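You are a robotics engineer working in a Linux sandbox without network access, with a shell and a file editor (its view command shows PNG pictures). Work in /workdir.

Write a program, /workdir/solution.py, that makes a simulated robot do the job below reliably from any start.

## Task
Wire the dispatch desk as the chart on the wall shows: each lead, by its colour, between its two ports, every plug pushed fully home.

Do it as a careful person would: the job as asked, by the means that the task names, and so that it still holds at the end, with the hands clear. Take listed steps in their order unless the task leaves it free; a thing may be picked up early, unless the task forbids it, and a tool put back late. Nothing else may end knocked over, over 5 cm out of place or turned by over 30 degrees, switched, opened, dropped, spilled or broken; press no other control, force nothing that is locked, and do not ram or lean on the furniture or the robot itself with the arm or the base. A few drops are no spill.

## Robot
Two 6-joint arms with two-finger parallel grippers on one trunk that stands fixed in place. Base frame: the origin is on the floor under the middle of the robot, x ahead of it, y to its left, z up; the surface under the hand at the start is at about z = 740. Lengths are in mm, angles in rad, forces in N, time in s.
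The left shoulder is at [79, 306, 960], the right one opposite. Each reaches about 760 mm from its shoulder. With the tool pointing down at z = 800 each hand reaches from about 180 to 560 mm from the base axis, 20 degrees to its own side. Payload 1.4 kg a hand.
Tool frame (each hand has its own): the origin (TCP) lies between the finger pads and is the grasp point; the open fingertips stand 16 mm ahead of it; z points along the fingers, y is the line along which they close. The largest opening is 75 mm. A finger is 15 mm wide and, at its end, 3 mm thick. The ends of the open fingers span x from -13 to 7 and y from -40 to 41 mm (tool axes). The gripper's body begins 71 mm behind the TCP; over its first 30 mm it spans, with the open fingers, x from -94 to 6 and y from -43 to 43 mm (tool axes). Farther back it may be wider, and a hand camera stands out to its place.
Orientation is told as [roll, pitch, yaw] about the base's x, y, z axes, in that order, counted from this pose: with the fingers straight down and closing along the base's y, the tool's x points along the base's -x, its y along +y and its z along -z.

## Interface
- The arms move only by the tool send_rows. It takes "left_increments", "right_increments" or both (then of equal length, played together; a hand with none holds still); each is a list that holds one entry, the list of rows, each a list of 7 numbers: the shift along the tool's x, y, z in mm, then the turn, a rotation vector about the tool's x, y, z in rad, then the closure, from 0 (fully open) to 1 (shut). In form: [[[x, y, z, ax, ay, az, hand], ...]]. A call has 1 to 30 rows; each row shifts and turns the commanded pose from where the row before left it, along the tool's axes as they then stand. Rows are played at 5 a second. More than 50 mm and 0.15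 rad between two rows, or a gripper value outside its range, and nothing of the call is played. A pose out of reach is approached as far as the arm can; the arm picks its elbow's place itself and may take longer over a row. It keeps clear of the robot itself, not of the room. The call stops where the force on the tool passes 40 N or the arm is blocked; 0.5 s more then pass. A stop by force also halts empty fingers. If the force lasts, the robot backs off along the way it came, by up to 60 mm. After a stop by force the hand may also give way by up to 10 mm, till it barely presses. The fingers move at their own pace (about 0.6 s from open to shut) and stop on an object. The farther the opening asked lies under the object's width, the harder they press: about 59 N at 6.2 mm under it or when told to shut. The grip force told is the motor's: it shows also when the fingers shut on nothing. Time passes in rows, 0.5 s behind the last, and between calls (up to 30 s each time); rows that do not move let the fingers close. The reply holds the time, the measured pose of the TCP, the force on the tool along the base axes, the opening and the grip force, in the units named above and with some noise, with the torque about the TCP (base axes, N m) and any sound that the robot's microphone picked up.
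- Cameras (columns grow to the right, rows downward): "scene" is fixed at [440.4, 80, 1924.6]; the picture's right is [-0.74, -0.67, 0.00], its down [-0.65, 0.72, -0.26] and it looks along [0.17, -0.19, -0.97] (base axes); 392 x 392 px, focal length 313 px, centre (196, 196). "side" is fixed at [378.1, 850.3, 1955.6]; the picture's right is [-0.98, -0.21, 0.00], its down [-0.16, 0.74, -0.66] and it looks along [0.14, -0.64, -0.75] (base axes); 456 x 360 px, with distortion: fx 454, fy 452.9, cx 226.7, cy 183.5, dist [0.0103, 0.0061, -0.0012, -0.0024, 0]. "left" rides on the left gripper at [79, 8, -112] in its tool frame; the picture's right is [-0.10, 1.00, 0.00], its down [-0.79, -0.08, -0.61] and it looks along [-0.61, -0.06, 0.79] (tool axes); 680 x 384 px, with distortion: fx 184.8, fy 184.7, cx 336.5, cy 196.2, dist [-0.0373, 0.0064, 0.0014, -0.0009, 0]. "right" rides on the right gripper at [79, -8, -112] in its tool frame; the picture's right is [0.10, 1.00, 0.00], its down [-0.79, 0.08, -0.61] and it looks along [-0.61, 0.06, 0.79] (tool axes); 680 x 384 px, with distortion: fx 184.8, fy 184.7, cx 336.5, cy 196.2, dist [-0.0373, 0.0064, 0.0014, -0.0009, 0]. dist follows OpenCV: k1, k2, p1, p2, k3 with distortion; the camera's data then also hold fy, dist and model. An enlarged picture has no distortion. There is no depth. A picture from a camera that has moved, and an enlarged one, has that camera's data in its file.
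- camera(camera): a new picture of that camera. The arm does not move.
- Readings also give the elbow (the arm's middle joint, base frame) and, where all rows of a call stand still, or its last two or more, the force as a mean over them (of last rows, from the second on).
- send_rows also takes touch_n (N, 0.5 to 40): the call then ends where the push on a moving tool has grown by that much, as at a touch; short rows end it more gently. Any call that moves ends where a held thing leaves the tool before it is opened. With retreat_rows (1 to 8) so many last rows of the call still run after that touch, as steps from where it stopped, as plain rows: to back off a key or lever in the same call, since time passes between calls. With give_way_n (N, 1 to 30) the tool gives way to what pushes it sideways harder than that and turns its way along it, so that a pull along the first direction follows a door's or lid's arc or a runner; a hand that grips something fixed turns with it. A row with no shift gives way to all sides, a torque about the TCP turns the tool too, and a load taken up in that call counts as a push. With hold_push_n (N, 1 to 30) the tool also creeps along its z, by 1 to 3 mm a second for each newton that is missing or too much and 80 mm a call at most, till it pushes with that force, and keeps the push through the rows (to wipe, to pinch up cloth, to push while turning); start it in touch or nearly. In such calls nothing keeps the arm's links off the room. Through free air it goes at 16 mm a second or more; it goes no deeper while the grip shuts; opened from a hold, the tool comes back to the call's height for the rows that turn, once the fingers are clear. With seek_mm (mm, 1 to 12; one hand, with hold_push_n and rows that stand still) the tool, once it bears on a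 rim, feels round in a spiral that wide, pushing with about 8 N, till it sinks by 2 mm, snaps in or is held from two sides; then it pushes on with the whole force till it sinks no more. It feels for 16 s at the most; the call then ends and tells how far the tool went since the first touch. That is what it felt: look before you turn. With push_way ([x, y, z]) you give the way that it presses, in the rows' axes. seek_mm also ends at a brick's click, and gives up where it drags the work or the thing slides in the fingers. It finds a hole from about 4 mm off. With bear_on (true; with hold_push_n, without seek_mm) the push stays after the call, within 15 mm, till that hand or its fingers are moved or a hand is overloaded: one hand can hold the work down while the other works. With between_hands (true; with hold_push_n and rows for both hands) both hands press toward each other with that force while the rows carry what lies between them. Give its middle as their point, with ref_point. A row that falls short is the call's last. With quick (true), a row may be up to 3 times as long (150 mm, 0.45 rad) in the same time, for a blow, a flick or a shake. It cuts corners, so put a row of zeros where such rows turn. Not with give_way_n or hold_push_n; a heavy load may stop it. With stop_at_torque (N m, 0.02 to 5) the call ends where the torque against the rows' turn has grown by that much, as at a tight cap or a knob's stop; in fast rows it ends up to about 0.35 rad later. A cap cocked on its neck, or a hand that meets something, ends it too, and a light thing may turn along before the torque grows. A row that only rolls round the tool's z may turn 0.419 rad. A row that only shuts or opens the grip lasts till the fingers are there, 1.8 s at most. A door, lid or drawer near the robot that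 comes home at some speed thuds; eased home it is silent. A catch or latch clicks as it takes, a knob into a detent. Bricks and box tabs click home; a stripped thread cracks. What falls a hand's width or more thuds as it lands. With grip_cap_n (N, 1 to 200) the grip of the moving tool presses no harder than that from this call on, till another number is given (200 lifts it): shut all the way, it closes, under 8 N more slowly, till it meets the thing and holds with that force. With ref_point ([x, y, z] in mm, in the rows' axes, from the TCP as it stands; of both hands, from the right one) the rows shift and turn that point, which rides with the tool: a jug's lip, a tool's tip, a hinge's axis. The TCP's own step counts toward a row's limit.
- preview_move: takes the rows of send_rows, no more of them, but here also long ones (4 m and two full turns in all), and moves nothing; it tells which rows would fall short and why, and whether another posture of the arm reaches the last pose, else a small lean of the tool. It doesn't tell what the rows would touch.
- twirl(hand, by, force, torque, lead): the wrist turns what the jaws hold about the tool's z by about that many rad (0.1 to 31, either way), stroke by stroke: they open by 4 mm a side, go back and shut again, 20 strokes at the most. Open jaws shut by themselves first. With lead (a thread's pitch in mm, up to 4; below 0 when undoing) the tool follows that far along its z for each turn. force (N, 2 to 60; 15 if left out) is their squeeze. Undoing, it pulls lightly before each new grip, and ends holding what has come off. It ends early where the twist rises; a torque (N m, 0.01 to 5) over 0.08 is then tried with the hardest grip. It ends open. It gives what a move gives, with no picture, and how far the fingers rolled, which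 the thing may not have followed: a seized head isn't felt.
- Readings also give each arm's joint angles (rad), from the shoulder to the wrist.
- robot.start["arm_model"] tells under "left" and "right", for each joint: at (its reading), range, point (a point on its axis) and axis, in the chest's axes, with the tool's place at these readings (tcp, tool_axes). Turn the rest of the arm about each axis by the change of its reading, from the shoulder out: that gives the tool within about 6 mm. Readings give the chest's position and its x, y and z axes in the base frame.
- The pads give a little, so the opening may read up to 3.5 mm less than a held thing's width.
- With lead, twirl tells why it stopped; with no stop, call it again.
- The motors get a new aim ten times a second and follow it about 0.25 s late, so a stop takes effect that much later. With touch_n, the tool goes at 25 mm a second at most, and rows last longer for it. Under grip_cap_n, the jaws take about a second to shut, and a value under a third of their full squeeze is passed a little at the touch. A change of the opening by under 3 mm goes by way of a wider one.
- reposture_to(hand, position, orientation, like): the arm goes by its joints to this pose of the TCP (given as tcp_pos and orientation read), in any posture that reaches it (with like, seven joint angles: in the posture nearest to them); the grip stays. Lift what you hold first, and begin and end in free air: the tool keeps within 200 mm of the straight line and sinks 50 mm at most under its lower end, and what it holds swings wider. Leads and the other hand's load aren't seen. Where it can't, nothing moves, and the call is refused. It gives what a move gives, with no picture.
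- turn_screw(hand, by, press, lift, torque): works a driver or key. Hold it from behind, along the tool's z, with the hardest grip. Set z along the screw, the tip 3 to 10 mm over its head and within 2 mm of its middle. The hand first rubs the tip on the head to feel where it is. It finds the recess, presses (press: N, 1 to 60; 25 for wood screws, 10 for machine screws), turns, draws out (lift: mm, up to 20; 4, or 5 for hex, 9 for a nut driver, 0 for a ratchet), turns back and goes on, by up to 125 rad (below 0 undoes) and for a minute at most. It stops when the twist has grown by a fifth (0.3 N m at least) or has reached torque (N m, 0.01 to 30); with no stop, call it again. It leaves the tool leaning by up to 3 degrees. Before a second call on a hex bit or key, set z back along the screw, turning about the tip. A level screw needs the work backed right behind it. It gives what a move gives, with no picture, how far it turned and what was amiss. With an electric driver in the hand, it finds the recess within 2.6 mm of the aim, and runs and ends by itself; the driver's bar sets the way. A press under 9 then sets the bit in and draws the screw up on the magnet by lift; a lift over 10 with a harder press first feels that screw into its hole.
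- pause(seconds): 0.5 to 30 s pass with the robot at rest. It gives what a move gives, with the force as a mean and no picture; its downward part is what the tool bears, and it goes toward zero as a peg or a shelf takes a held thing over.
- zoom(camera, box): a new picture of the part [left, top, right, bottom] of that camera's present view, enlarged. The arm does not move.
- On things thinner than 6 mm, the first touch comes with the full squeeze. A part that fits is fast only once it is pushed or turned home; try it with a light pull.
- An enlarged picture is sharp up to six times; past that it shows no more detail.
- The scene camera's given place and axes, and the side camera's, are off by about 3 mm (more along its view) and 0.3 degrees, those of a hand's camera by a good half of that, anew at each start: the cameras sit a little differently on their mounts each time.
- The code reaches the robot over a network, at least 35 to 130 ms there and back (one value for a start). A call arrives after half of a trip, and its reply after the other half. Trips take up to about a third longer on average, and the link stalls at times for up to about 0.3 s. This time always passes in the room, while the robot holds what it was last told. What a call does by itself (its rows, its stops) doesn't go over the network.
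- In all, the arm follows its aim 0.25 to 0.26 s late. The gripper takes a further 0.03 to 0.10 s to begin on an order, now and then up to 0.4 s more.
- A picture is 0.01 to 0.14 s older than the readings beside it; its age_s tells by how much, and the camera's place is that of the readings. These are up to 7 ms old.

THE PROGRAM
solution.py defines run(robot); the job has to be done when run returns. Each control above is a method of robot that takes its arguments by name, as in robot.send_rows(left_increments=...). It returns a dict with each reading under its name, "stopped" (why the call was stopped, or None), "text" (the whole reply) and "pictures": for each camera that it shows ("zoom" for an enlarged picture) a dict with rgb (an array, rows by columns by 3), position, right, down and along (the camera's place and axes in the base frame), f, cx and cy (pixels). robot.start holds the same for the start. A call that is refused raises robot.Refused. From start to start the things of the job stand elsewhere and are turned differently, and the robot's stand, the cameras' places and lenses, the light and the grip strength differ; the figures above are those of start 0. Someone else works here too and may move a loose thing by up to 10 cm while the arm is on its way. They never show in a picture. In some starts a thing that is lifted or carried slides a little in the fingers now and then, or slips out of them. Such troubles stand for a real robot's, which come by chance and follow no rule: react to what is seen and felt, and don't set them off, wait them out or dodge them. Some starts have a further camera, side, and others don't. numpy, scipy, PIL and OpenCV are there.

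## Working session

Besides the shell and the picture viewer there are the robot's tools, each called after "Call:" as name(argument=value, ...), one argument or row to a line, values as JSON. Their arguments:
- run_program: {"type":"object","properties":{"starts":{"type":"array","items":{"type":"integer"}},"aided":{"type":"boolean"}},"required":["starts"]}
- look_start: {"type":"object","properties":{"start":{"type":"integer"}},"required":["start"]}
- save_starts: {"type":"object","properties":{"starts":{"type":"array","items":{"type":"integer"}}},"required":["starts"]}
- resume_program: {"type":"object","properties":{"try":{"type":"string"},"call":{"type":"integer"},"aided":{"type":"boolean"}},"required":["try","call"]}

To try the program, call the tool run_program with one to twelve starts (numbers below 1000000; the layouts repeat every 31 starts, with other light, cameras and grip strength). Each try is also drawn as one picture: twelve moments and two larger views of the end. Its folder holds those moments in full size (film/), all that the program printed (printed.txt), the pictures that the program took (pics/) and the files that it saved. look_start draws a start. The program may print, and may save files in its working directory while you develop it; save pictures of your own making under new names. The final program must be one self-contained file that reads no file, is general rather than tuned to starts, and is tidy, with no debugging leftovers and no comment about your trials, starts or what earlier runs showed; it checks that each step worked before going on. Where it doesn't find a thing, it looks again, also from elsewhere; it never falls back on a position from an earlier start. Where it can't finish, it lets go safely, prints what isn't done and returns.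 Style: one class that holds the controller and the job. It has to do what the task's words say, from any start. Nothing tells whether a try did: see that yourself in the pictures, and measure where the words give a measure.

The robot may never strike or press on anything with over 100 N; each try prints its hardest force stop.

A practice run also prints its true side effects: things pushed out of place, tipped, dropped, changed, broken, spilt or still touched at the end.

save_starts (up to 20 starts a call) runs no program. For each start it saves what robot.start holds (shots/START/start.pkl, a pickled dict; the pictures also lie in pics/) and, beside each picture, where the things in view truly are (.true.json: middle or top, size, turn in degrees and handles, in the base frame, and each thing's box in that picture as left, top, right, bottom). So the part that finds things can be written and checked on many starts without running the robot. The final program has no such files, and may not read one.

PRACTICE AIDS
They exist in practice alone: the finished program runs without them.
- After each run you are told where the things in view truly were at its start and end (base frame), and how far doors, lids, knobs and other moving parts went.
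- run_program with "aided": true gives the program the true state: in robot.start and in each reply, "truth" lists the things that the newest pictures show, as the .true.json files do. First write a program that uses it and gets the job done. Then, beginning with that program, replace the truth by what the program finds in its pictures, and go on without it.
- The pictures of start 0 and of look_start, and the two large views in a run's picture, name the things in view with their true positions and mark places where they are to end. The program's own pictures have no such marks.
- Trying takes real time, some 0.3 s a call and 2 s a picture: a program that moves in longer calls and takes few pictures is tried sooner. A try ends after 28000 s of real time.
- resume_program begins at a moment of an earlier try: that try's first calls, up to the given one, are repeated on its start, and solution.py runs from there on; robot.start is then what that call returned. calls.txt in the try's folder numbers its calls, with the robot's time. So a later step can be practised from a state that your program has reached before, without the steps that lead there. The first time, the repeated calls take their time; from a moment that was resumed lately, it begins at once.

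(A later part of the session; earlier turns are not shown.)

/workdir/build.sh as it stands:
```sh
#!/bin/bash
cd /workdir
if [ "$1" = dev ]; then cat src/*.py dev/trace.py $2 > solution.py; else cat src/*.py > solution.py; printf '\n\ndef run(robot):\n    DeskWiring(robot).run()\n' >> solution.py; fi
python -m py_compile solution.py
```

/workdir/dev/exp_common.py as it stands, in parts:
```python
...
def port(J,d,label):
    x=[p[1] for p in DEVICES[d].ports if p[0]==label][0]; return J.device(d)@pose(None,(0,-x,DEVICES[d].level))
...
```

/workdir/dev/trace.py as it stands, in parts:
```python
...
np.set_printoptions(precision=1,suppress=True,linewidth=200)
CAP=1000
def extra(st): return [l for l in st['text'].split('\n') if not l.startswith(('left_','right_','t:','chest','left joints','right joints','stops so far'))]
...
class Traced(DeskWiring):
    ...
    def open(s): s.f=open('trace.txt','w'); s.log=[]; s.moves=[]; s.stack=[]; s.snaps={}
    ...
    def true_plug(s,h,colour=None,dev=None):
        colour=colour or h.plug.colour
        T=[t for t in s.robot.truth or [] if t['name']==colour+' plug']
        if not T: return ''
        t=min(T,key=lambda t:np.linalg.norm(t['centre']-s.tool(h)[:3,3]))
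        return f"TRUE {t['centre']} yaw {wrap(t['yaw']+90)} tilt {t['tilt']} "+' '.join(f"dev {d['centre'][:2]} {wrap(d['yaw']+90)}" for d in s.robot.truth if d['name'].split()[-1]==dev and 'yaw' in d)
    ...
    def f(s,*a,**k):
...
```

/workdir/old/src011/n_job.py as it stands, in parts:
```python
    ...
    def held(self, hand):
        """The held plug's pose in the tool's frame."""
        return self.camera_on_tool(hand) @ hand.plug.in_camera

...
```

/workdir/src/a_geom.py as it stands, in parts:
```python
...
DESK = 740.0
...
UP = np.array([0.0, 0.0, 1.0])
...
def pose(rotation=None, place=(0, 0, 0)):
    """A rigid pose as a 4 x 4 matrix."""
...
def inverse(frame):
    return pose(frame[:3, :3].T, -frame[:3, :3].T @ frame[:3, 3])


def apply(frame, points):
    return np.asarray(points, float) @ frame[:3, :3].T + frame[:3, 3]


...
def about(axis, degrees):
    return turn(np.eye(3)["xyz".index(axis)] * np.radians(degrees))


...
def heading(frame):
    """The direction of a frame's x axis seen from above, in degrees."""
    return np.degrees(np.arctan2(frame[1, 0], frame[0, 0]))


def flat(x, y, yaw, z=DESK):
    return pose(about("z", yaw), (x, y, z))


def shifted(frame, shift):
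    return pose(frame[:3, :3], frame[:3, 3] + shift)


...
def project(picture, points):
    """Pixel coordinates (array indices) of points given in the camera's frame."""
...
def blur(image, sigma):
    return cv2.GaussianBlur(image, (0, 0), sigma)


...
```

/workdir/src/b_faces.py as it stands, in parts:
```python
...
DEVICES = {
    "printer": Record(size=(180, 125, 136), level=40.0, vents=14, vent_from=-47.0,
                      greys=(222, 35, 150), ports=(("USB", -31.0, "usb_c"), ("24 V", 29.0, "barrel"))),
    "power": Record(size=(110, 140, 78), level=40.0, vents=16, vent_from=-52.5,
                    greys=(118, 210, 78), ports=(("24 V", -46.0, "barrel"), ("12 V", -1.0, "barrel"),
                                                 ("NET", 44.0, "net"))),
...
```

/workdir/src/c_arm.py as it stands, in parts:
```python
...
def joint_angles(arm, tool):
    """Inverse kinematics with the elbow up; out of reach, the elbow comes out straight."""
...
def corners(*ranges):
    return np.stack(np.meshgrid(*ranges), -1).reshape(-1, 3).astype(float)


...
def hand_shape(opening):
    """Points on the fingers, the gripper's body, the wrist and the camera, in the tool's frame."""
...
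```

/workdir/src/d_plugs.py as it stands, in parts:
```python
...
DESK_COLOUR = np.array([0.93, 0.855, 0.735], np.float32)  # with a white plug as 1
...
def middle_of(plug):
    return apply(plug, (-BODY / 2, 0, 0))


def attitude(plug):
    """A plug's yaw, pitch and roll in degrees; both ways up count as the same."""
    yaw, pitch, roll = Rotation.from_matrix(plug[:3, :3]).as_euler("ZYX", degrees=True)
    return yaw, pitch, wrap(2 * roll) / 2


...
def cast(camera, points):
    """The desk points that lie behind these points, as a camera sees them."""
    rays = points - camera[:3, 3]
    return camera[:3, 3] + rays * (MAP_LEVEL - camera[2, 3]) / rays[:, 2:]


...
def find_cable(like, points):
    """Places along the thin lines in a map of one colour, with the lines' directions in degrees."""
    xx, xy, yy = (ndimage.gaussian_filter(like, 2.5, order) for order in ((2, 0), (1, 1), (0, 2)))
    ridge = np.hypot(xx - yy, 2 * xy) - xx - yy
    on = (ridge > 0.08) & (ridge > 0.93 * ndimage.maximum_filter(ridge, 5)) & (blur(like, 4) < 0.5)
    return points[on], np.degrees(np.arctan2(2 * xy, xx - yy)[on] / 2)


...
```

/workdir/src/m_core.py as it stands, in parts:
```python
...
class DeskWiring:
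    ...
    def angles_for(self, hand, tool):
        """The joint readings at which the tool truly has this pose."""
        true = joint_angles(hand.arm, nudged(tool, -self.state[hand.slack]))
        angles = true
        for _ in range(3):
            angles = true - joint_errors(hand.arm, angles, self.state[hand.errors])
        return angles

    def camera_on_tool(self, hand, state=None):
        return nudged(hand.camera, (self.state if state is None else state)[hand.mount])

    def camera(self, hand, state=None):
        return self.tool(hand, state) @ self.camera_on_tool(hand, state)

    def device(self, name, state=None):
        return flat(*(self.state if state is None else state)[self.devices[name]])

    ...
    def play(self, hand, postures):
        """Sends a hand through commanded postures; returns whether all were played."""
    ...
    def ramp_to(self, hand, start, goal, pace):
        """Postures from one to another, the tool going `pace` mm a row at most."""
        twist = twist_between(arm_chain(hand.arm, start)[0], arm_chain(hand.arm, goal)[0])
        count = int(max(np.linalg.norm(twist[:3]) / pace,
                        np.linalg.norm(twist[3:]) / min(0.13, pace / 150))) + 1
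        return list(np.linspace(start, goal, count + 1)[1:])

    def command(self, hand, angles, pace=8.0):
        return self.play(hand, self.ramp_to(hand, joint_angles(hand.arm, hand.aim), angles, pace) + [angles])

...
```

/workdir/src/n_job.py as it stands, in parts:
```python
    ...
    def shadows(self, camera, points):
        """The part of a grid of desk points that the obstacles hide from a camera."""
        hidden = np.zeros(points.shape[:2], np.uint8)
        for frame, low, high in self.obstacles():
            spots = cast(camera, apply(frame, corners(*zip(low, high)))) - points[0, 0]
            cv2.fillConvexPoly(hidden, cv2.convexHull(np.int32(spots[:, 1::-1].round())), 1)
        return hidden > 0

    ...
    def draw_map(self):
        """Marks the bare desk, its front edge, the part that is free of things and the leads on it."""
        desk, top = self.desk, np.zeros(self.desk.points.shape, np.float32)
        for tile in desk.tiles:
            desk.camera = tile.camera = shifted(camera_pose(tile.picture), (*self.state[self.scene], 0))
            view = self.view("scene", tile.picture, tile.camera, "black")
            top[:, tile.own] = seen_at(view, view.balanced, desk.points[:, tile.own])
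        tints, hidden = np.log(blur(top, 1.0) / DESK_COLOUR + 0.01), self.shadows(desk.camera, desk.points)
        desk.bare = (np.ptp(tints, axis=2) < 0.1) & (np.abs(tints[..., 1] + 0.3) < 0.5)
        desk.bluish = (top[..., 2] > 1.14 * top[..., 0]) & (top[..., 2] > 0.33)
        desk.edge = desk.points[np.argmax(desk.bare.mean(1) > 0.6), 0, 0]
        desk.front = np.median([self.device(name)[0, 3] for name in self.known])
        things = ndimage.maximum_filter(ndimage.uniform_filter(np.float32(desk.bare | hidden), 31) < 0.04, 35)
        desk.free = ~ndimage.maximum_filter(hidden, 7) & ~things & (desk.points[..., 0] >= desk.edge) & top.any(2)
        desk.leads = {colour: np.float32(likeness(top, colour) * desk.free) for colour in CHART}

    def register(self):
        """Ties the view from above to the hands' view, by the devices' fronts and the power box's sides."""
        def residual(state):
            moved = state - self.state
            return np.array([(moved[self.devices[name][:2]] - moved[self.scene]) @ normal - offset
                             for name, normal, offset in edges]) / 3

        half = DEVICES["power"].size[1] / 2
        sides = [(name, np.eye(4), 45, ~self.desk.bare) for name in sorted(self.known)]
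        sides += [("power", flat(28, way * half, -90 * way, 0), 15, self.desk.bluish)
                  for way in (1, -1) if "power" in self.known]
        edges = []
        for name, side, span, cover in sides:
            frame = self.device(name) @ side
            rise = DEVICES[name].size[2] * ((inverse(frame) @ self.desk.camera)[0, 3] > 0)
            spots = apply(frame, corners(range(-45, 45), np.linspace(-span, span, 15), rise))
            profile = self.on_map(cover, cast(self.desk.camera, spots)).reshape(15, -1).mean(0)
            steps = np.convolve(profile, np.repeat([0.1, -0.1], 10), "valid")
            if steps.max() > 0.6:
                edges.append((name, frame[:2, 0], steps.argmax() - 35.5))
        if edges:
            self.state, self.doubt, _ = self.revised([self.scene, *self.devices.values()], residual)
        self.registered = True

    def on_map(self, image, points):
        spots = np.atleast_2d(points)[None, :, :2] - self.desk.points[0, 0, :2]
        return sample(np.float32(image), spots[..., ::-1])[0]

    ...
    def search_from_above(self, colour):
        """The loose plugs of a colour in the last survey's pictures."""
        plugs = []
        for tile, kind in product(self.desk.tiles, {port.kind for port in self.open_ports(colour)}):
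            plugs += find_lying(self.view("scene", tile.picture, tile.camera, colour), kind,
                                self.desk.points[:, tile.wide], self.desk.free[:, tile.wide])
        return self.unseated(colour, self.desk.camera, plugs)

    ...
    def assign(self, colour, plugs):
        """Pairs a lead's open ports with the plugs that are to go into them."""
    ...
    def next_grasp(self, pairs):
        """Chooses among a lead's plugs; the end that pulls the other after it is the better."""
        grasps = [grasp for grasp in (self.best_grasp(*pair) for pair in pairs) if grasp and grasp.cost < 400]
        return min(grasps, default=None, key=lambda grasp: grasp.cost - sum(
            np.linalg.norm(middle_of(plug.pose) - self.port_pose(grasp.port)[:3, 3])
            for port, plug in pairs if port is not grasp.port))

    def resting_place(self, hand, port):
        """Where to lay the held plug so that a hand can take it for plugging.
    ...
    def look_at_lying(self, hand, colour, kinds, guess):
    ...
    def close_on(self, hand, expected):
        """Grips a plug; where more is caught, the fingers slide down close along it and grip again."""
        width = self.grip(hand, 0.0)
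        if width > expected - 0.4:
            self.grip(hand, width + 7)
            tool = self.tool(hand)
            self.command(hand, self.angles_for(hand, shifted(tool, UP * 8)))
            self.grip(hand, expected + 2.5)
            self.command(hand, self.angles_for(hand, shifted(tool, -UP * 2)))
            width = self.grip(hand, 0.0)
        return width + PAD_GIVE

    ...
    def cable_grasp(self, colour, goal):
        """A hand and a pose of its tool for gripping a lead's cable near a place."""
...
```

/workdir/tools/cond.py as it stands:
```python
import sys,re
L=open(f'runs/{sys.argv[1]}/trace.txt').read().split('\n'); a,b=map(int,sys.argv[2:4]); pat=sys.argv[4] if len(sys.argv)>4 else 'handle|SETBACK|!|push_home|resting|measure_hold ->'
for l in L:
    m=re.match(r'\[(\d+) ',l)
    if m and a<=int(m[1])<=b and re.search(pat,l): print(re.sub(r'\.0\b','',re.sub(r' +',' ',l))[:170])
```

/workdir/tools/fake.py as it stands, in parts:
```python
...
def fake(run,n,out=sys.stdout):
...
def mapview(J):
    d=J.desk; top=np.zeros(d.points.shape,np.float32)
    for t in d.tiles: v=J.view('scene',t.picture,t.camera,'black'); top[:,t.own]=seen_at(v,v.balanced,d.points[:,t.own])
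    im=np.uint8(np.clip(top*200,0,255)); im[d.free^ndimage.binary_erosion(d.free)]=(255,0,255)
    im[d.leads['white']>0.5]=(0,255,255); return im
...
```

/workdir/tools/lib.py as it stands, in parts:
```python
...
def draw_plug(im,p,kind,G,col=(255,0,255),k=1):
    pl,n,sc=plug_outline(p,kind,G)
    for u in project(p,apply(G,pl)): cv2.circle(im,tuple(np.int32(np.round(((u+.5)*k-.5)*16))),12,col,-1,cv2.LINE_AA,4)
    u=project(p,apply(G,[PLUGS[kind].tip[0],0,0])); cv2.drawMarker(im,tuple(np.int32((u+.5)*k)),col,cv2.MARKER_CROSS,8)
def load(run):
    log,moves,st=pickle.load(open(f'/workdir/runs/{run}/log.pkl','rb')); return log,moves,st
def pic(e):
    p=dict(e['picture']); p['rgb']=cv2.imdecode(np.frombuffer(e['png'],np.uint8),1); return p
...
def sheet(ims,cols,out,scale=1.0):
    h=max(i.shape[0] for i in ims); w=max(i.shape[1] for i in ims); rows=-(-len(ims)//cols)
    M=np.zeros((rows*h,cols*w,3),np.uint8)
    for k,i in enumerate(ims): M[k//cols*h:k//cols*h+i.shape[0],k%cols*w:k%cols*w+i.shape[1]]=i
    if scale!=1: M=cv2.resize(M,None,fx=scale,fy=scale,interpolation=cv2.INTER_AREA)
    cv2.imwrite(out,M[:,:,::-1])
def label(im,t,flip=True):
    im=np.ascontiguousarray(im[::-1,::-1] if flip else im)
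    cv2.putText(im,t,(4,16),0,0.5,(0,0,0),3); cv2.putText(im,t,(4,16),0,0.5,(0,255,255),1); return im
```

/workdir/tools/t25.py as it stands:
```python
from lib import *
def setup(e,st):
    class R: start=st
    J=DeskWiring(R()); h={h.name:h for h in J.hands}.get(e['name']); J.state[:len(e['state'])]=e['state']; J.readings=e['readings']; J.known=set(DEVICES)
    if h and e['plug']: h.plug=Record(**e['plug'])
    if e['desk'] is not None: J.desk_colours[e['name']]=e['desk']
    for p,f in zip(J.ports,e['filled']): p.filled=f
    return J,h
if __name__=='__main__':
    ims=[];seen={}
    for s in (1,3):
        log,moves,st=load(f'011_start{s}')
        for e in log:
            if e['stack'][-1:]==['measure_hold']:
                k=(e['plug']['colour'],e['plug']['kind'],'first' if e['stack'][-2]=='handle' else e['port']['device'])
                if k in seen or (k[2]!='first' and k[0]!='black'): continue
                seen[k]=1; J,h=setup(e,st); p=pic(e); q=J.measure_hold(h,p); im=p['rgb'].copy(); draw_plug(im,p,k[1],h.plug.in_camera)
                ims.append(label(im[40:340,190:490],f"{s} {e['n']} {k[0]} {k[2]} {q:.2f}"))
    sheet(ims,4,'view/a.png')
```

View /workdir/view/a.png

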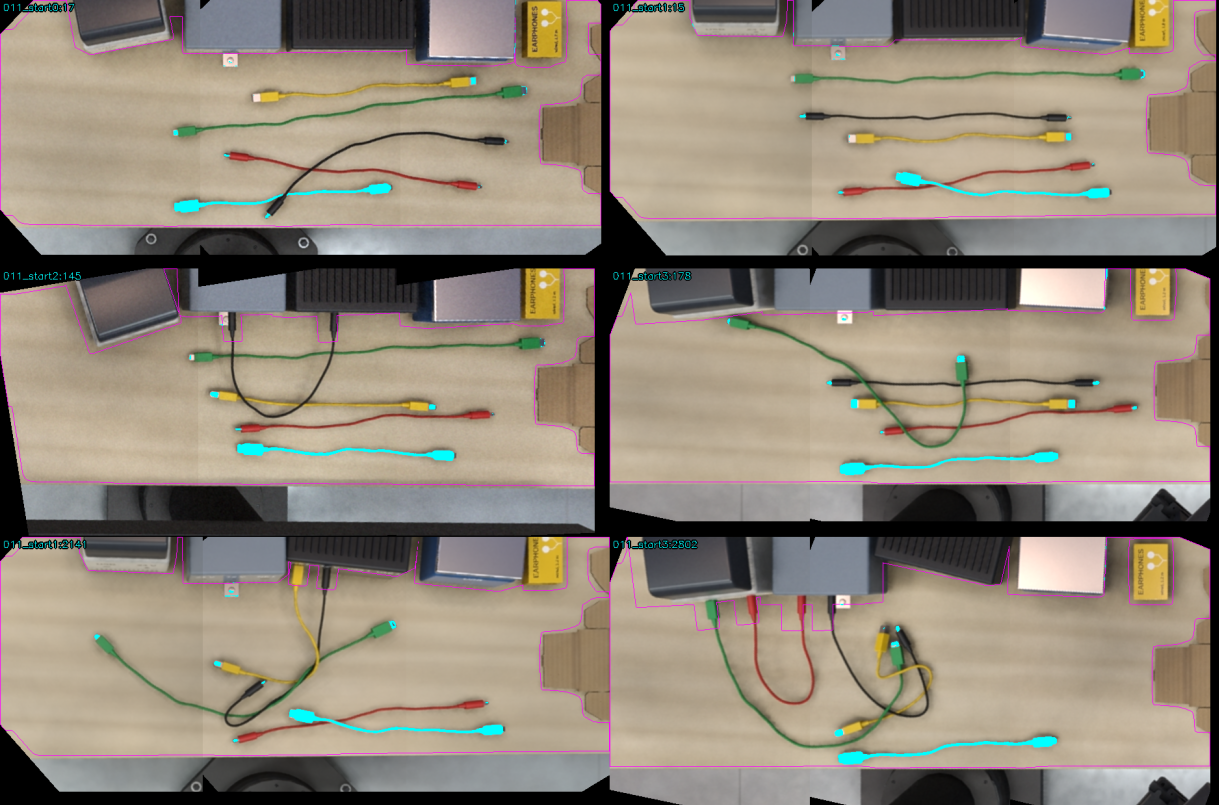

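```bash
cd /workdir && python - <<'EOF'
p='src/n_job.py'; s=open(p).read()
a=s.index('        half = DEVICES["power"]'); b=s.index('            profile = self.on_map(cover')
s=s[:a]+'''        desk, edges = self.desk, []
        sides = [(name, self.device(name), 45, ~desk.bare, (inverse(self.device(name)) @ desk.camera)[0, 3] > 0)
                 for name in sorted(self.known)]
        if "power" in self.known:
            box, (_, width, height) = self.device("power"), DEVICES["power"].size
            lid = np.median(self.on_map(desk.tints, cast(desk.camera, apply(box, corners(35, range(-40, 41), height)))), 0)
            sides += [("power", box @ flat(35, way * width / 2, -90 * way, 0), 10,
                       np.abs(desk.tints - lid).max(2) < 0.14, True) for way in (1, -1)]
        for name, frame, span, cover, at_top in sides:
            spots = apply(frame, corners(range(-45, 45), np.linspace(-span, span, 15), DEVICES[name].size[2] * at_top))
'''+s[b:].replace("self.on_map(cover, cast(self.desk.camera","self.on_map(cover, cast(desk.camera")
s=s.replace('''        desk.bluish = (top[..., 2] > 1.14 * top[..., 0]) & (top[..., 2] > 0.33)
''','').replace('''        tints, hidden = np.log(blur(top, 1.0) / DESK_COLOUR + 0.01), self.shadows(desk.camera, desk.points)
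        desk.bare = (np.ptp(tints, axis=2) < 0.1) & (np.abs(tints[..., 1] + 0.3) < 0.5)
''','''        hidden = self.shadows(desk.camera, desk.points)
        desk.tints = np.log(blur(top, 1.0) / DESK_COLOUR + 0.01)
        desk.bare = (np.ptp(desk.tints, axis=2) < 0.1) & (np.abs(desk.tints[..., 1] + 0.3) < 0.5)
''')
open(p,'w').write(s)
EOF
sed 's/^        if edges:/        print([(e[0],float(e[2])) for e in edges])\n        if edges:/' src/n_job.py > /tmp/n_job.py; cp src/n_job.py /tmp/n_job.orig; cp /tmp/n_job.py src/n_job.py; cd tools; python fake.py 011_start0:17 011_start1:15 011_start2:145 011_start3:178 011_start1:2141 011_start3:2802 | grep -v "^green\|^red\|^black\|^yellow\|^white\|register\|survey"; cp /tmp/n_job.orig ../src/n_job.py
cat > t27.py <<'EOF'
# fit_tilted on logged hover pictures
from t25 import *
ims=[]
for a in sys.argv[1:]:
    run,n=a.split(':'); log,moves,st=load(run); e=[e for e in log if e['n']==int(n)][0]; J,h=setup(e,st); p=pic(e)
    J.close_view=lambda *a:p
    t=time.time(); f=J.look_at_lying(h,e['port']['colour'],[e['port']['kind']],e['guess']); t=time.time()-t
    tp=true_plug(e,e['port']['colour'],middle_of(f.pose))
    G=inverse(J.camera(h))@f.pose; u=np.int32(project(p,middle_of(G))); k=3
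    im=cv2.resize(p['rgb'],None,fx=k,fy=k,interpolation=cv2.INTER_CUBIC); draw_plug(im,p,f.kind,G,k=k)
    im=np.pad(im,((200,200),(200,200),(0,0)))[u[1]*k:u[1]*k+400,u[0]*k:u[0]*k+400]
    ims.append(label(im,f"{a[-7:]} m{f.merit:.2f} {np.round(attitude(f.pose))} true tilt {tp['tilt']} {t:.1f}s"))
sheet(ims,3,'view/a.png')
EOF
python t27.py 011_start1:2145 011_start1:2304 011_start2:150 011_start3:2490 011_start3:2806
```

```text
[('computer', -8.5), ('power', -9.5), ('printer', -8.5), ('scale', -15.5), ('power', 10.5), ('power', 0.5)]
next yellow []
[('computer', 26.5), ('power', 16.5), ('printer', 14.5), ('scale', -12.5), ('power', 0.5), ('power', 7.5)]
next green []
[('computer', -6.5), ('power', -2.5), ('printer', 4.5), ('scale', -16.5), ('power', -7.5)]
next green [np.True_, np.True_]
[('computer', 5.5), ('power', 7.5), ('printer', 11.5), ('scale', -0.5), ('power', 17.5), ('power', -8.5)]
next yellow []
[('computer', 27.5), ('power', 15.5), ('printer', 14.5), ('scale', -12.5), ('power', 3.5), ('power', 3.5)]
next yellow [np.True_, np.True_]
[('computer', 9.5), ('printer', 11.5), ('scale', 2.5), ('power', 14.5), ('power', -5.5)]
next black [np.True_, np.True_, np.True_, np.True_]
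```

View /workdir/view/a.png

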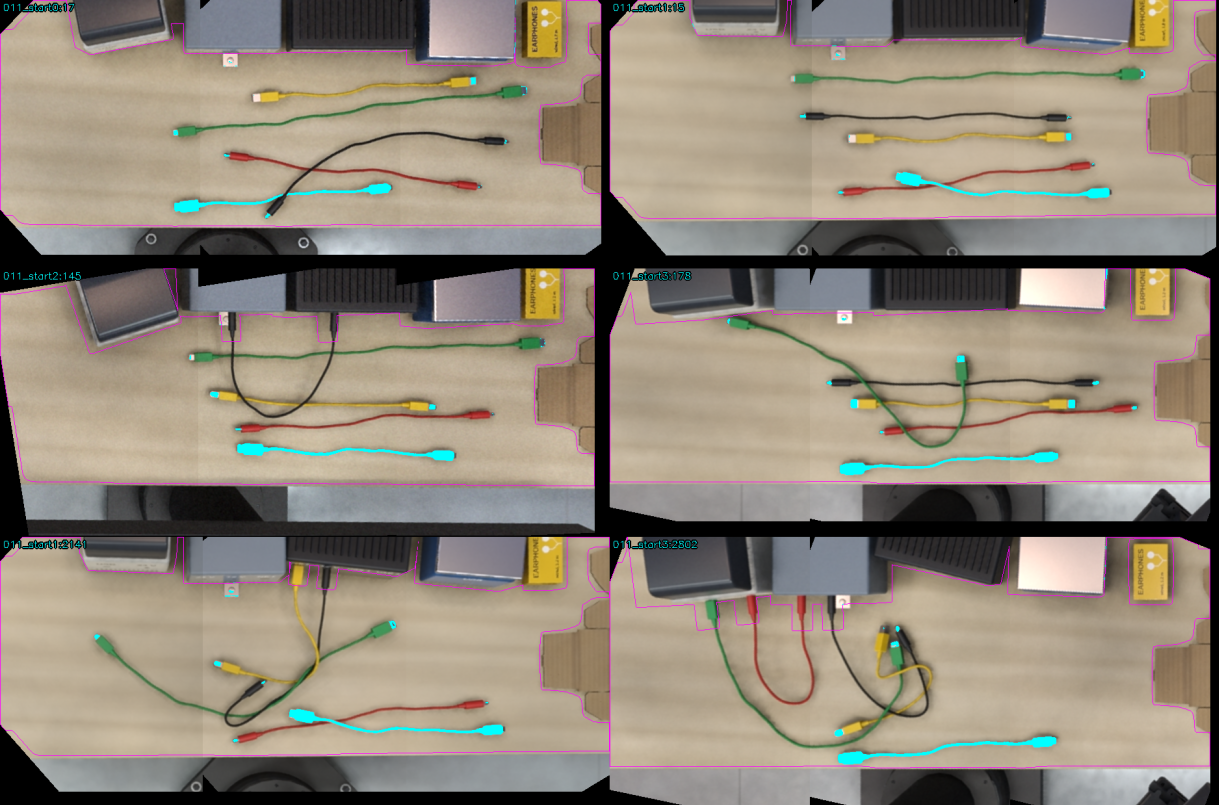

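```bash
cd /workdir && sed -i 's/flat(35, way \* width \/ 2, -90/flat(35, way * (width \/ 2 - 4), -90/' src/n_job.py && python tools/t27.py 011_start1:2145 011_start1:2304 011_start2:150 011_start3:2490 011_start3:2806
```

```text
(no output)
```

View /workdir/view/a.png

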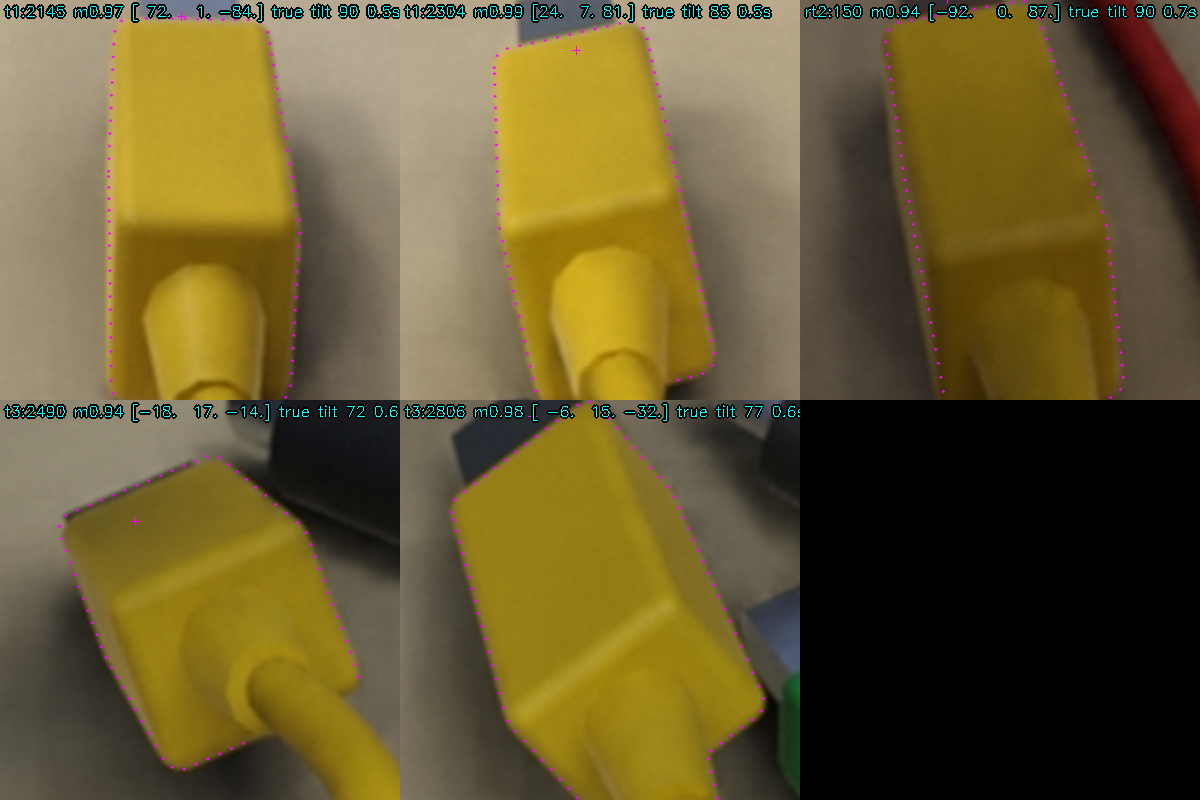

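```bash
cd /workdir && python - <<'EOF'
p='src/n_job.py'; s=open(p).read()
s=s.replace('''        tool = self.tool(hand)
        self.command(hand, self.angles_for(hand, shifted(tool, UP * 25 - tool[:3, 2] * 20)), 10.0)
''','''        drawn = self.tool(hand) @ pose(None, (0, 0, -24))
        back, up = (self.angles_for(hand, tool) for tool in (drawn, shifted(drawn, UP * 22)))
        self.play(hand, self.ramp_to(hand, joint_angles(hand.arm, hand.aim), back, 9.0)
                  + self.ramp_to(hand, back, up, 12.0))
''')
open(p,'w').write(s)
EOF
cat > tools/t28.py <<'EOF'
from fake import *
ims=[]
for a,c in (('011_start1:2141','yellow'),('011_start2:145','yellow'),('011_start3:2802','black'),('011_start0:17','green')):
    run,n=a.split(':'); J,e=fake(run,int(n),open('/dev/null','w')); im=mapview(J); o=J.desk.points[0,0,:2]
    px=lambda q: tuple(np.int32(q[:2]-o)[::-1])
    pairs=J.assign(c,J.search_from_above(c)); g=J.next_grasp(pairs); h=g.hand
    for side in ([False,True] if c=='yellow' else [False]):
        gr=g.plug@pose(about('x',90*side))
        h.plug=Record(colour=c,kind=g.port.kind,on_side=side,taken_from=gr,in_camera=inverse(g.tool@J.camera_on_tool(h))@gr)
        t=time.time(); r=J.resting_place(h,g.port); print(a,g.way,side,middle_of(g.plug).round(),round(heading(g.plug)),'->',middle_of(r).round(),np.round(attitude(r)),round(time.time()-t,1),'tool z',(r@inverse(J.held(h)))[:3,2].round(2), 'low',apply(r@inverse(J.held(h)),hand_shape(16))[:,2].min()-DESK)
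        cv2.arrowedLine(im,px(apply(r,(-30,0,0))),px(apply(r,(10,0,0))),(255,0,0) if side else (0,0,255),2)
    sp,di=find_cable(J.desk.leads[c],J.desk.points)
    for q,d in list(zip(sp,di))[::12]: cv2.line(im,px(q),px(q+8*about('z',d)[:,0]),(255,255,255),1)
    hh,tool,spot=J.cable_grasp(c,lambda s:middle_of(g.plug)); cv2.line(im,px(apply(tool,(0,-15,0))),px(apply(tool,(0,15,0))),(0,255,0),2)
    ims.append(label(im,a))
sheet(ims,2,'view/a.png',0.8)
EOF
python tools/t28.py
```

```text
011_start1:2141 ('left', 40.0, 0, 19.0, 0) False [387. 180. 746.] 72 -> [419. 152. 746.] [60.  0.  0.] 2.5 tool z [ 0.3  0.6 -0.8] low 0.0
011_start1:2141 ('left', 40.0, 0, 19.0, 0) True [387. 180. 746.] 72 -> [419. 152. 749.] [ 20.   0. -38.] 3.0 tool z [ 0.4  0.8 -0.5] low -3.820477284936942
011_start2:145 ('right', 40.0, 0, 19.0, 0) False [330.  77. 746.] 82 -> [293. 101. 746.] [80.  0.  0.] 1.7 tool z [ 0.1  0.6 -0.8] low 0.0
011_start2:145 ('right', 40.0, 0, 19.0, 0) True [330.  77. 746.] 82 -> [282. 135. 749.] [ 80.   0. -38.] 1.9 tool z [-0.5  0.7 -0.5] low -3.8204772849368283
011_start3:2802 ('right', 20, 0, 7, 0) False [ 447. -120.  746.] 30 -> [ 436. -154.  746.] [20.  0.  0.] 2.8 tool z [ 0.3  0.1 -0.9] low -1.1368683772161603e-13
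011_start0:17 ('right', 20, 0, 14, 0) False [395.  92. 745.] 97 -> [425.  96. 745.] [40.  0.  0.] 1.2 tool z [ 0.3  0.2 -0.9] low 0.0
```

View /workdir/view/a.png

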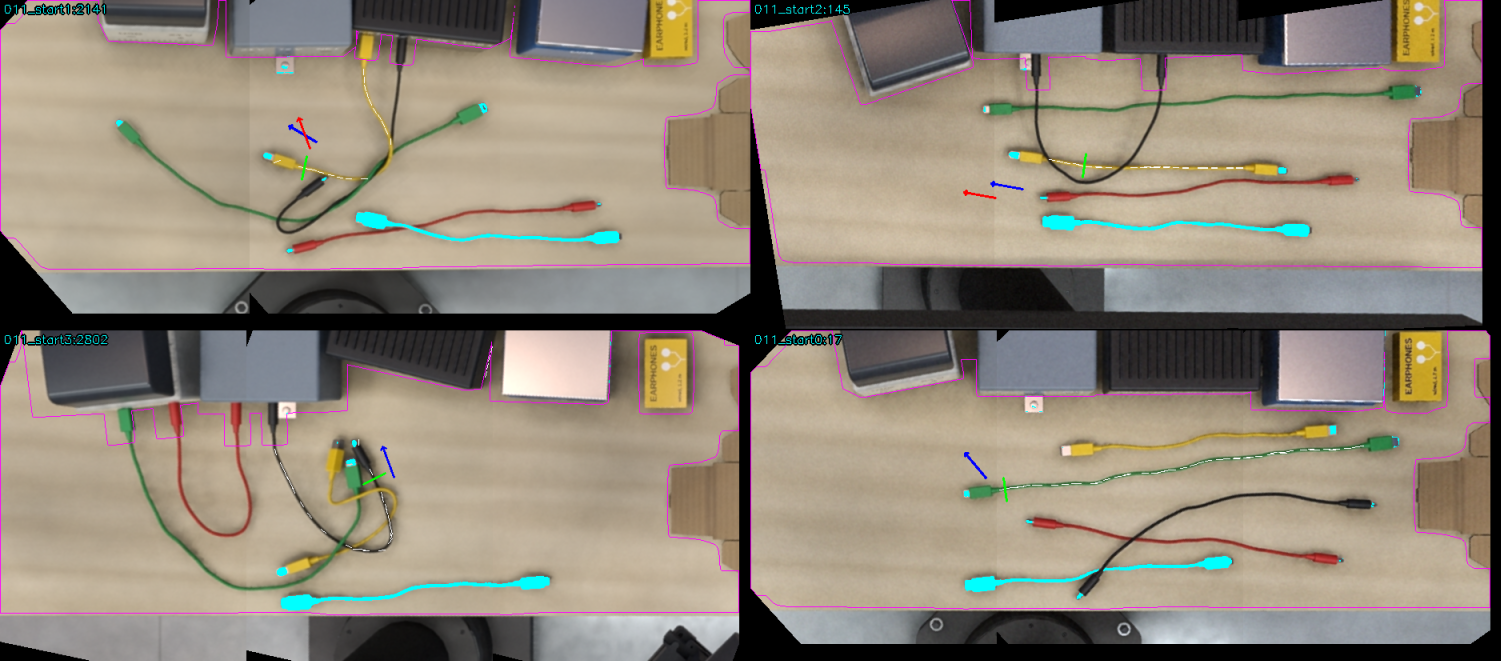

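```bash
cd /workdir && sed -i 's/^CAP=1000/CAP=700/' dev/trace.py && ./build.sh dev && cp -r src old/src013
```

```text
(no output)
```

Call:
run_program(
  starts=[0,1,2,3],
  aided=true,
)

```text
start 0: the program ran to its end; ended at 703 s after 398 calls; force stops 2, the hardest at 40 N; side effects: none; picture: runs/013_start0/film.png
truly, at the start (base frame, mm): white lead middle [298.0, -57.0, 743.0]; white plug middle [285.0, 87.0, 745.0], turned 5.0 degrees; white plug middle [311.0, -201.0, 745.0], turned -175.0 degrees; red lead middle [338.0, -163.0, 743.0]; red plug middle [360.0, 12.0, 746.0], turned -7.0 degrees; red plug middle [317.0, -337.0, 746.0], turned 173.0 degrees; yellow lead middle [463.0, -180.0, 743.0]; yellow plug middle [452.0, -33.0, 746.0], turned 4.0 degrees; yellow plug middle [475.0, -327.0, 746.0], turned -176.0 degrees; black lead middle [371.0, -199.0, 744.0]; black plug middle [284.0, -44.0, 746.0], turned 50.0 degrees; black plug middle [385.0, -379.0, 746.0], turned 177.0 degrees; green lead middle [430.0, -157.0, 742.0]; green plug middle [399.0, 90.0, 745.0], turned 7.0 degrees; green plug middle [460.0, -406.0, 745.0], turned -173.0 degrees; brown order box left inner wall middle [395.0, -480.0, 741.0], turned to -0.0 degrees (shut 90.0, open 0.0)
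truly, at the end (base frame, mm): white lead middle [398.0, -229.0, 754.0]; white plug middle [420.0, -102.0, 751.0], turned -40.0 degrees; white plug middle [371.0, -338.0, 747.0], turned -172.0 degrees; red lead middle [340.0, -163.0, 743.0]; red plug middle [361.0, 12.0, 746.0], turned -3.0 degrees; red plug middle [316.0, -337.0, 746.0], turned 173.0 degrees; yellow lead middle [426.0, -55.0, 768.0]; yellow plug middle [507.0, -20.0, 780.0], turned -91.0 degrees; yellow plug middle [507.0, -86.0, 780.0], turned -89.0 degrees; black lead middle [412.0, -51.0, 760.0]; black plug middle [506.0, 25.0, 780.0], turned -89.0 degrees; black plug middle [506.0, -128.0, 779.0], turned -90.0 degrees; green lead middle [423.0, 10.0, 755.0]; green plug middle [508.0, 204.0, 780.0], turned -78.0 degrees; green plug middle [506.0, -171.0, 780.0], turned -90.0 degrees; brown order box left inner wall middle [395.0, -480.0, 741.0], turned to -0.0 degrees (shut 90.0, open 0.0)
truly, parts that move: brown order box left inner wall turns from 90 (shut) to 0 (open) degrees: -0 at the start, -0 to -0 on the way, -0 at the end; brown order box left front ear turns from 90 (shut) to 0 (open) degrees: -0 at the start, -0 to -0 on the way, -0 at the end
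Trying again: the yellow plug did not go into the computer.
Trying again: the right arm was stopped.
time cap

start 1: the program ran to its end; ended at 702 s after 477 calls; force stops 0; side effects: none; picture: runs/013_start1/film.png
truly, at the start (base frame, mm): white lead middle [292.0, -78.0, 743.0]; white plug middle [313.0, 65.0, 746.0], turned -12.0 degrees; white plug middle [289.0, -222.0, 745.0], turned -177.0 degrees; red lead middle [312.0, -20.0, 743.0]; red plug middle [295.0, 155.0, 746.0], turned 5.0 degrees; red plug middle [331.0, -195.0, 746.0], turned -174.0 degrees; yellow lead middle [376.0, -10.0, 743.0]; yellow plug middle [376.0, 137.0, 746.0], turned 0.0 degrees; yellow plug middle [376.0, -157.0, 746.0], turned 180.0 degrees; black lead middle [409.0, 26.0, 743.0]; black plug middle [411.0, 212.0, 746.0], turned -1.0 degrees; black plug middle [405.0, -159.0, 746.0], turned 179.0 degrees; green lead middle [470.0, -23.0, 742.0]; green plug middle [469.0, 227.0, 745.0], turned 0.0 degrees; green plug middle [472.0, -273.0, 745.0], turned -180.0 degrees; brown order box left inner wall middle [395.0, -330.0, 741.0], turned to -0.0 degrees (shut 90.0, open 0.0)
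truly, at the end (base frame, mm): white lead middle [292.0, -78.0, 743.0]; white plug middle [313.0, 65.0, 745.0], turned -12.0 degrees; white plug middle [289.0, -222.0, 745.0], turned -177.0 degrees; red lead middle [312.0, -20.0, 743.0]; red plug middle [293.0, 155.0, 746.0], turned 7.0 degrees; red plug middle [330.0, -195.0, 746.0], turned -174.0 degrees; yellow lead middle [384.0, 126.0, 756.0]; yellow plug middle [288.0, 233.0, 746.0], turned 37.0 degrees; yellow plug middle [508.0, 64.0, 780.0], turned -90.0 degrees; black lead middle [413.0, 92.0, 763.0]; black plug middle [506.0, 175.0, 780.0], turned -90.0 degrees; black plug middle [506.0, 21.0, 780.0], turned -90.0 degrees; green lead middle [429.0, 163.0, 756.0]; green plug middle [520.0, 358.0, 780.0], turned -77.0 degrees; green plug middle [506.0, -22.0, 780.0], turned -90.0 degrees; brown order box front wall middle [324.0, -488.0, 741.0], turned to 0.0 degrees (shut 90.0, open 0.0)
truly, parts that move: brown order box left inner wall turns from 90 (shut) to 0 (open) degrees: -0 at the start, -0 to -0 on the way, -0 at the end; brown order box front wall turns from 90 (shut) to 0 (open) degrees: 0 at the start, 0 to 0 on the way, 0 at the end
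Trying again: the yellow plug lies out of the wrist's reach.
Trying again: the fingers did not close on the black plug.
Trying again: the fingers did not close on the black plug.
Trying again: the yellow plug did not go into the computer.
time cap

start 2: the program ran to its end; ended at 701 s after 456 calls; force stops 0; side effects: red lead a is still touched; picture: runs/013_start2/film.png
truly, at the start (base frame, mm): white lead middle [255.0, -112.0, 743.0]; white plug middle [259.0, 33.0, 745.0], turned -1.0 degrees; white plug middle [252.0, -256.0, 745.0], turned 179.0 degrees; red lead middle [302.0, -137.0, 743.0]; red plug middle [292.0, 38.0, 746.0], turned 4.0 degrees; red plug middle [315.0, -313.0, 746.0], turned -176.0 degrees; yellow lead middle [326.0, -70.0, 743.0]; yellow plug middle [326.0, 77.0, 746.0], turned 0.0 degrees; yellow plug middle [325.0, -218.0, 746.0], turned 180.0 degrees; black lead middle [356.0, -106.0, 743.0]; black plug middle [363.0, 80.0, 746.0], turned -2.0 degrees; black plug middle [348.0, -292.0, 746.0], turned 178.0 degrees; green lead middle [410.0, -139.0, 742.0]; green plug middle [399.0, 110.0, 745.0], turned 2.0 degrees; green plug middle [421.0, -390.0, 745.0], turned -178.0 degrees; postal scale middle [537.0, -269.0, 780.0], turned -89.0 degrees
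truly, at the end (base frame, mm): white lead middle [255.0, -111.0, 743.0]; white plug middle [249.0, 35.0, 745.0], turned 8.0 degrees; white plug middle [252.0, -255.0, 745.0], turned 179.0 degrees; red lead middle [350.0, 140.0, 770.0]; red plug middle [421.0, 181.0, 781.0], turned -73.0 degrees; red plug middle [456.0, 120.0, 780.0], turned -90.0 degrees; yellow lead middle [377.0, -4.0, 764.0]; yellow plug middle [457.0, 30.0, 780.0], turned -91.0 degrees; yellow plug middle [457.0, -36.0, 780.0], turned -89.0 degrees; black lead middle [363.0, -3.0, 761.0]; black plug middle [455.0, 75.0, 781.0], turned -89.0 degrees; black plug middle [456.0, -79.0, 780.0], turned -89.0 degrees; green lead middle [346.0, 52.0, 757.0]; green plug middle [413.0, 241.0, 780.0], turned -72.0 degrees; green plug middle [455.0, -121.0, 780.0], turned -90.0 degrees; thermal printer middle [523.0, 245.0, 808.0], turned -72.0 degrees
truly, parts that move: brown order box left front ear turns from 90 (shut) to 0 (open) degrees: -0 at the start, -0 to -0 on the way, -0 at the end; brown order box left inner wall turns from 90 (shut) to 0 (open) degrees: -0 at the start, -0 to -0 on the way, -0 at the end
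Trying again: the black plug did not go into the power.
Trying again: the fingers did not close on the red plug.
time cap

start 3: the program ran to its end; ended at 561 s after 384 calls; force stops 0; side effects: none; picture: runs/013_start3/film.png
truly, at the start (base frame, mm): white lead middle [285.0, -188.0, 743.0]; white plug middle [276.0, -43.0, 745.0], turned 4.0 degrees; white plug middle [294.0, -333.0, 745.0], turned -176.0 degrees; red lead middle [351.0, -279.0, 743.0]; red plug middle [335.0, -104.0, 746.0], turned 6.0 degrees; red plug middle [369.0, -454.0, 746.0], turned -174.0 degrees; yellow lead middle [376.0, -210.0, 743.0]; yellow plug middle [376.0, -63.0, 746.0], turned 0.0 degrees; yellow plug middle [376.0, -357.0, 746.0], turned 180.0 degrees; black lead middle [408.0, -210.0, 743.0]; black plug middle [407.0, -24.0, 746.0], turned 0.0 degrees; black plug middle [407.0, -396.0, 746.0], turned 180.0 degrees; green lead middle [475.0, -176.0, 742.0]; green plug middle [479.0, 73.0, 745.0], turned -1.0 degrees; green plug middle [471.0, -427.0, 745.0], turned 179.0 degrees; thermal printer middle [605.0, 136.0, 808.0], turned -83.0 degrees
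truly, at the end (base frame, mm): white lead middle [430.0, -311.0, 770.0]; white plug middle [505.0, -264.0, 780.0], turned -92.0 degrees; white plug middle [507.0, -369.0, 779.0], turned -92.0 degrees; red lead middle [412.0, 56.0, 763.0]; red plug middle [505.0, 94.0, 780.0], turned -83.0 degrees; red plug middle [506.0, 20.0, 780.0], turned -91.0 degrees; yellow lead middle [428.0, -97.0, 764.0]; yellow plug middle [507.0, -70.0, 780.0], turned -90.0 degrees; yellow plug middle [507.0, -136.0, 780.0], turned -90.0 degrees; black lead middle [424.0, -108.0, 764.0]; black plug middle [506.0, -25.0, 780.0], turned -90.0 degrees; black plug middle [506.0, -179.0, 780.0], turned -90.0 degrees; green lead middle [415.0, -37.0, 756.0]; green plug middle [496.0, 153.0, 780.0], turned -82.0 degrees; green plug middle [505.0, -221.0, 780.0], turned -91.0 degrees; brown order box left front ear middle [326.0, -593.0, 741.0], turned to -0.0 degrees (shut 90.0, open 0.0)
truly, parts that move: brown order box left inner wall turns from 90 (shut) to 0 (open) degrees: -0 at the start, -0 to -0 on the way, -0 at the end; brown order box left front ear turns from 90 (shut) to 0 (open) degrees: -0 at the start, -0 to -0 on the way, -0 at the end
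```

```bash
cd /workdir; python tools/cond.py 013_start0 0 9999 'handle|SETBACK|!|push_home|resting|register|back_out|inspect|tug|look_at_lying|grip -> 0'
```

```text
[45 137] register [537.8 186.3 11.5] [530.3 33.6 0.6] [ 532.4 -141.4 0.7] [ 519.8 -310.6 -0.1]
[45 137] register -> [538. 183.9 11.3] [530. 31.3 0.4] [ 531.4 -143.7 0.5] [ 518. -312.9 -0.3] 
[45 137] handle yellow power ('right', 40, 0, 19, 0) 0 [458. -25.] 95
[47 145] look_at_lying -> net 0.99 [461.1 -24.8 747.7] [95. 0. -0.] TRUE [452, -33, 746] yaw 94 tilt 90 
[53 152] grip -> 0 13.2 z -0.5 [-1.2, -0.4, 1.9] 
[73 176] ! ['heard: snap']
[74 177] push_home -> True 
[80 186] handle yellow computer ('right', 40, 0, 7, 0) 160 [ 460. -235.] -63
[82 192] look_at_lying -> net 0.99 [ 465.7 -232.7 748.5] [-61. 2. -0.] TRUE [455, -243, 746] yaw -62 tilt 89 
[87 199] grip -> 0 13.2 z 2.9 [-0.3, 0.4, 1.1] 
[100 215] resting_place -> [ 414. -173. 746.] [-60. 0. 0.] cpu 2.6
[106 228] SETBACK the yellow plug did not go into the computer
[112 236] handle yellow computer ('left', 40, 0, 19, 0) 13 [ 408. -177.] -60
[115 245] look_at_lying -> net 0.98 [ 412. -179.1 747.1] [-60. 2. -1.] TRUE [403, -186, 746] yaw -60 tilt 90 
[120 252] grip -> 0 13.2 z 3.5 [-0.4, 0.6, 1] 
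[140 273] ! ['heard: snap']
[141 274] push_home -> True 
[147 284] handle green printer ('right', 20, 0, 14, 0) 115 [405. 101.] 97
[149 293] look_at_lying -> usb_c 0.98 [406.2 102. 743.7] [98. 0. 0.] TRUE [399, 90, 745] yaw 97 tilt 90 
[154 300] grip -> 0 13 z 0.9 [-0.4, 0.6, 2.4] 
[155 302] resting_place -> [392. 82. 745.] [40. 0. 0.] cpu 1.1
[166 320] handle green printer ('left', 40, 0, 19, 0) 0 [389. 91.] 60
[168 328] look_at_lying -> usb_c 0.96 [393. 88.2 744.4] [61. -0. -1.] TRUE [382, 81, 745] yaw 61 tilt 90 
[173 335] grip -> 0 13 z 1.3 [0, -0.7, 3] 
[189 355] ! ['heard: snap']
[190 356] push_home -> True 
[196 364] handle green computer ('right', 40, 0, 19, 0) 144 [ 418. -228.] -79
[198 371] look_at_lying -> usb_a 0.98 [ 424.2 -230.4 745.6] [-79. -0. 0.] TRUE [412, -236, 745] yaw -80 tilt 90 
[203 378] grip -> 0 15.9 z 3.7 [-1, 1.1, 3.5] 
[224 402] ! ['heard: snap']
[225 403] push_home -> True 
[231 411] handle black power ('right', 40, 0, 19, 0) 147 [290. -35.] 137
[234 422] look_at_lying -> barrel 0.92 [294.2 -34.3 748.5] [138. -2. 2.] TRUE [285, -44, 746] yaw 138 tilt 89 
[239 429] grip -> 0 10.5 z 2.3 [0.1, 0, 1.3] 
[261 457] ! ['heard: snap']
[262 458] push_home -> True 
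[268 467] handle black computer ('right', 40, 0, 19, 0) 36 [ 370. -260.] -90
[270 474] look_at_lying -> barrel 0.93 [ 376.6 -263.7 746.4] [-90. -3. 5.] TRUE [365, -268, 746] yaw -90 tilt 90 
[275 482] grip -> 0 10.5 z 1.2 [0.7, 0.2, 1.7] 
[296 506] ! ['heard: snap']
[297 507] push_home -> True 
[303 515] handle white scale ('left', 0, 0, 14, 0) 115 [337. -39.] -162
[306 529] look_at_lying -> usb_c 0.9 [340.6 -45.6 744.1] [-164. -1. -90.] TRUE [334, -45, 747] yaw -80 tilt 90 cpu 1.5
[311 537] grip -> 0 8.6 z 1.8 [-0.3, 0.9, 1] 
[312 538] resting_place -> [ 413. -293. 748.] [60. 0. 38.] cpu 1
[323 563] handle white scale ('right', 40, 0, 19, 0) 0 [ 390. -331.] -24
[325 569] look_at_lying -> usb_c 0.97 [ 402. -330.1 744.5] [-19. 0. 81.] TRUE [384, -334, 748] yaw 161 tilt 90 cpu 1.1
[330 577] grip -> 0 8.6 z -0.4 [-4.4, 0.4, 7.1] 
[331 579] resting_place -> [ 391. -327. 748.] [-20. 0. 38.] cpu 3.3
[341 596] handle white scale ('right', 40, 0, 19, 0) 0 [ 369. -335.] -39
[343 602] look_at_lying -> usb_c 0.92 [ 380.6 -336. 744.8] [-35. -1. 81.] TRUE [363, -339, 748] yaw 145 tilt 90 cpu 1.3
[348 610] grip -> 0 8.6 z 0.3 [-2.7, -0.6, 6.2] 
[349 612] resting_place -> [ 391. -344. 748.] [-20. 0. -38.] cpu 2.9
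[360 632] handle white scale ('right', 40, 0, 19, 0) 60 [ 378. -334.] -43
[362 638] look_at_lying -> usb_c 0.98 [ 390. -335.6 743.6] [-37. -3. 90.] TRUE [373, -338, 747] yaw -142 tilt 90 cpu 1.1
[365 643] ! ['stopped in row 3 (right hand): the force on the tool passed its limit at 40 N (the readings are from after the stop); the commanded pose is now the measured
[365 643] SETBACK the right arm was stopped
[371 650] handle white scale ('right', 40, 0, 23, 0) 112 [ 378. -334.] -43
[373 656] look_at_lying -> usb_c 0.99 [ 390.1 -335.9 743.4] [-37. -3. 90.] TRUE [373, -338, 747] yaw -142 tilt 90 cpu 1.3
[378 664] ! ['stopped in row 1 (right hand): the force on the tool passed its limit at 40 N (the readings are from after the stop); the commanded pose is now the measured
[378 664] grip -> 0 13.8 z 0.4 [0.4, 0.5, -0.4] 
[383 671] grip -> 0 8.6 z 0.1 [0.3, 0, 1.4] 
[384 673] resting_place -> [ 391. -344. 748.] [-20. 0. -38.] cpu 3.4
[395 694] handle white scale ('right', 40, 0, 19, 0) 168 [ 376. -334.] -47
[397 700] look_at_lying -> usb_c 0.94 [ 388.1 -336.6 743.1] [-45. -4. 90.] TRUE [371, -338, 747] yaw -82 tilt 90 cpu 1.1
```

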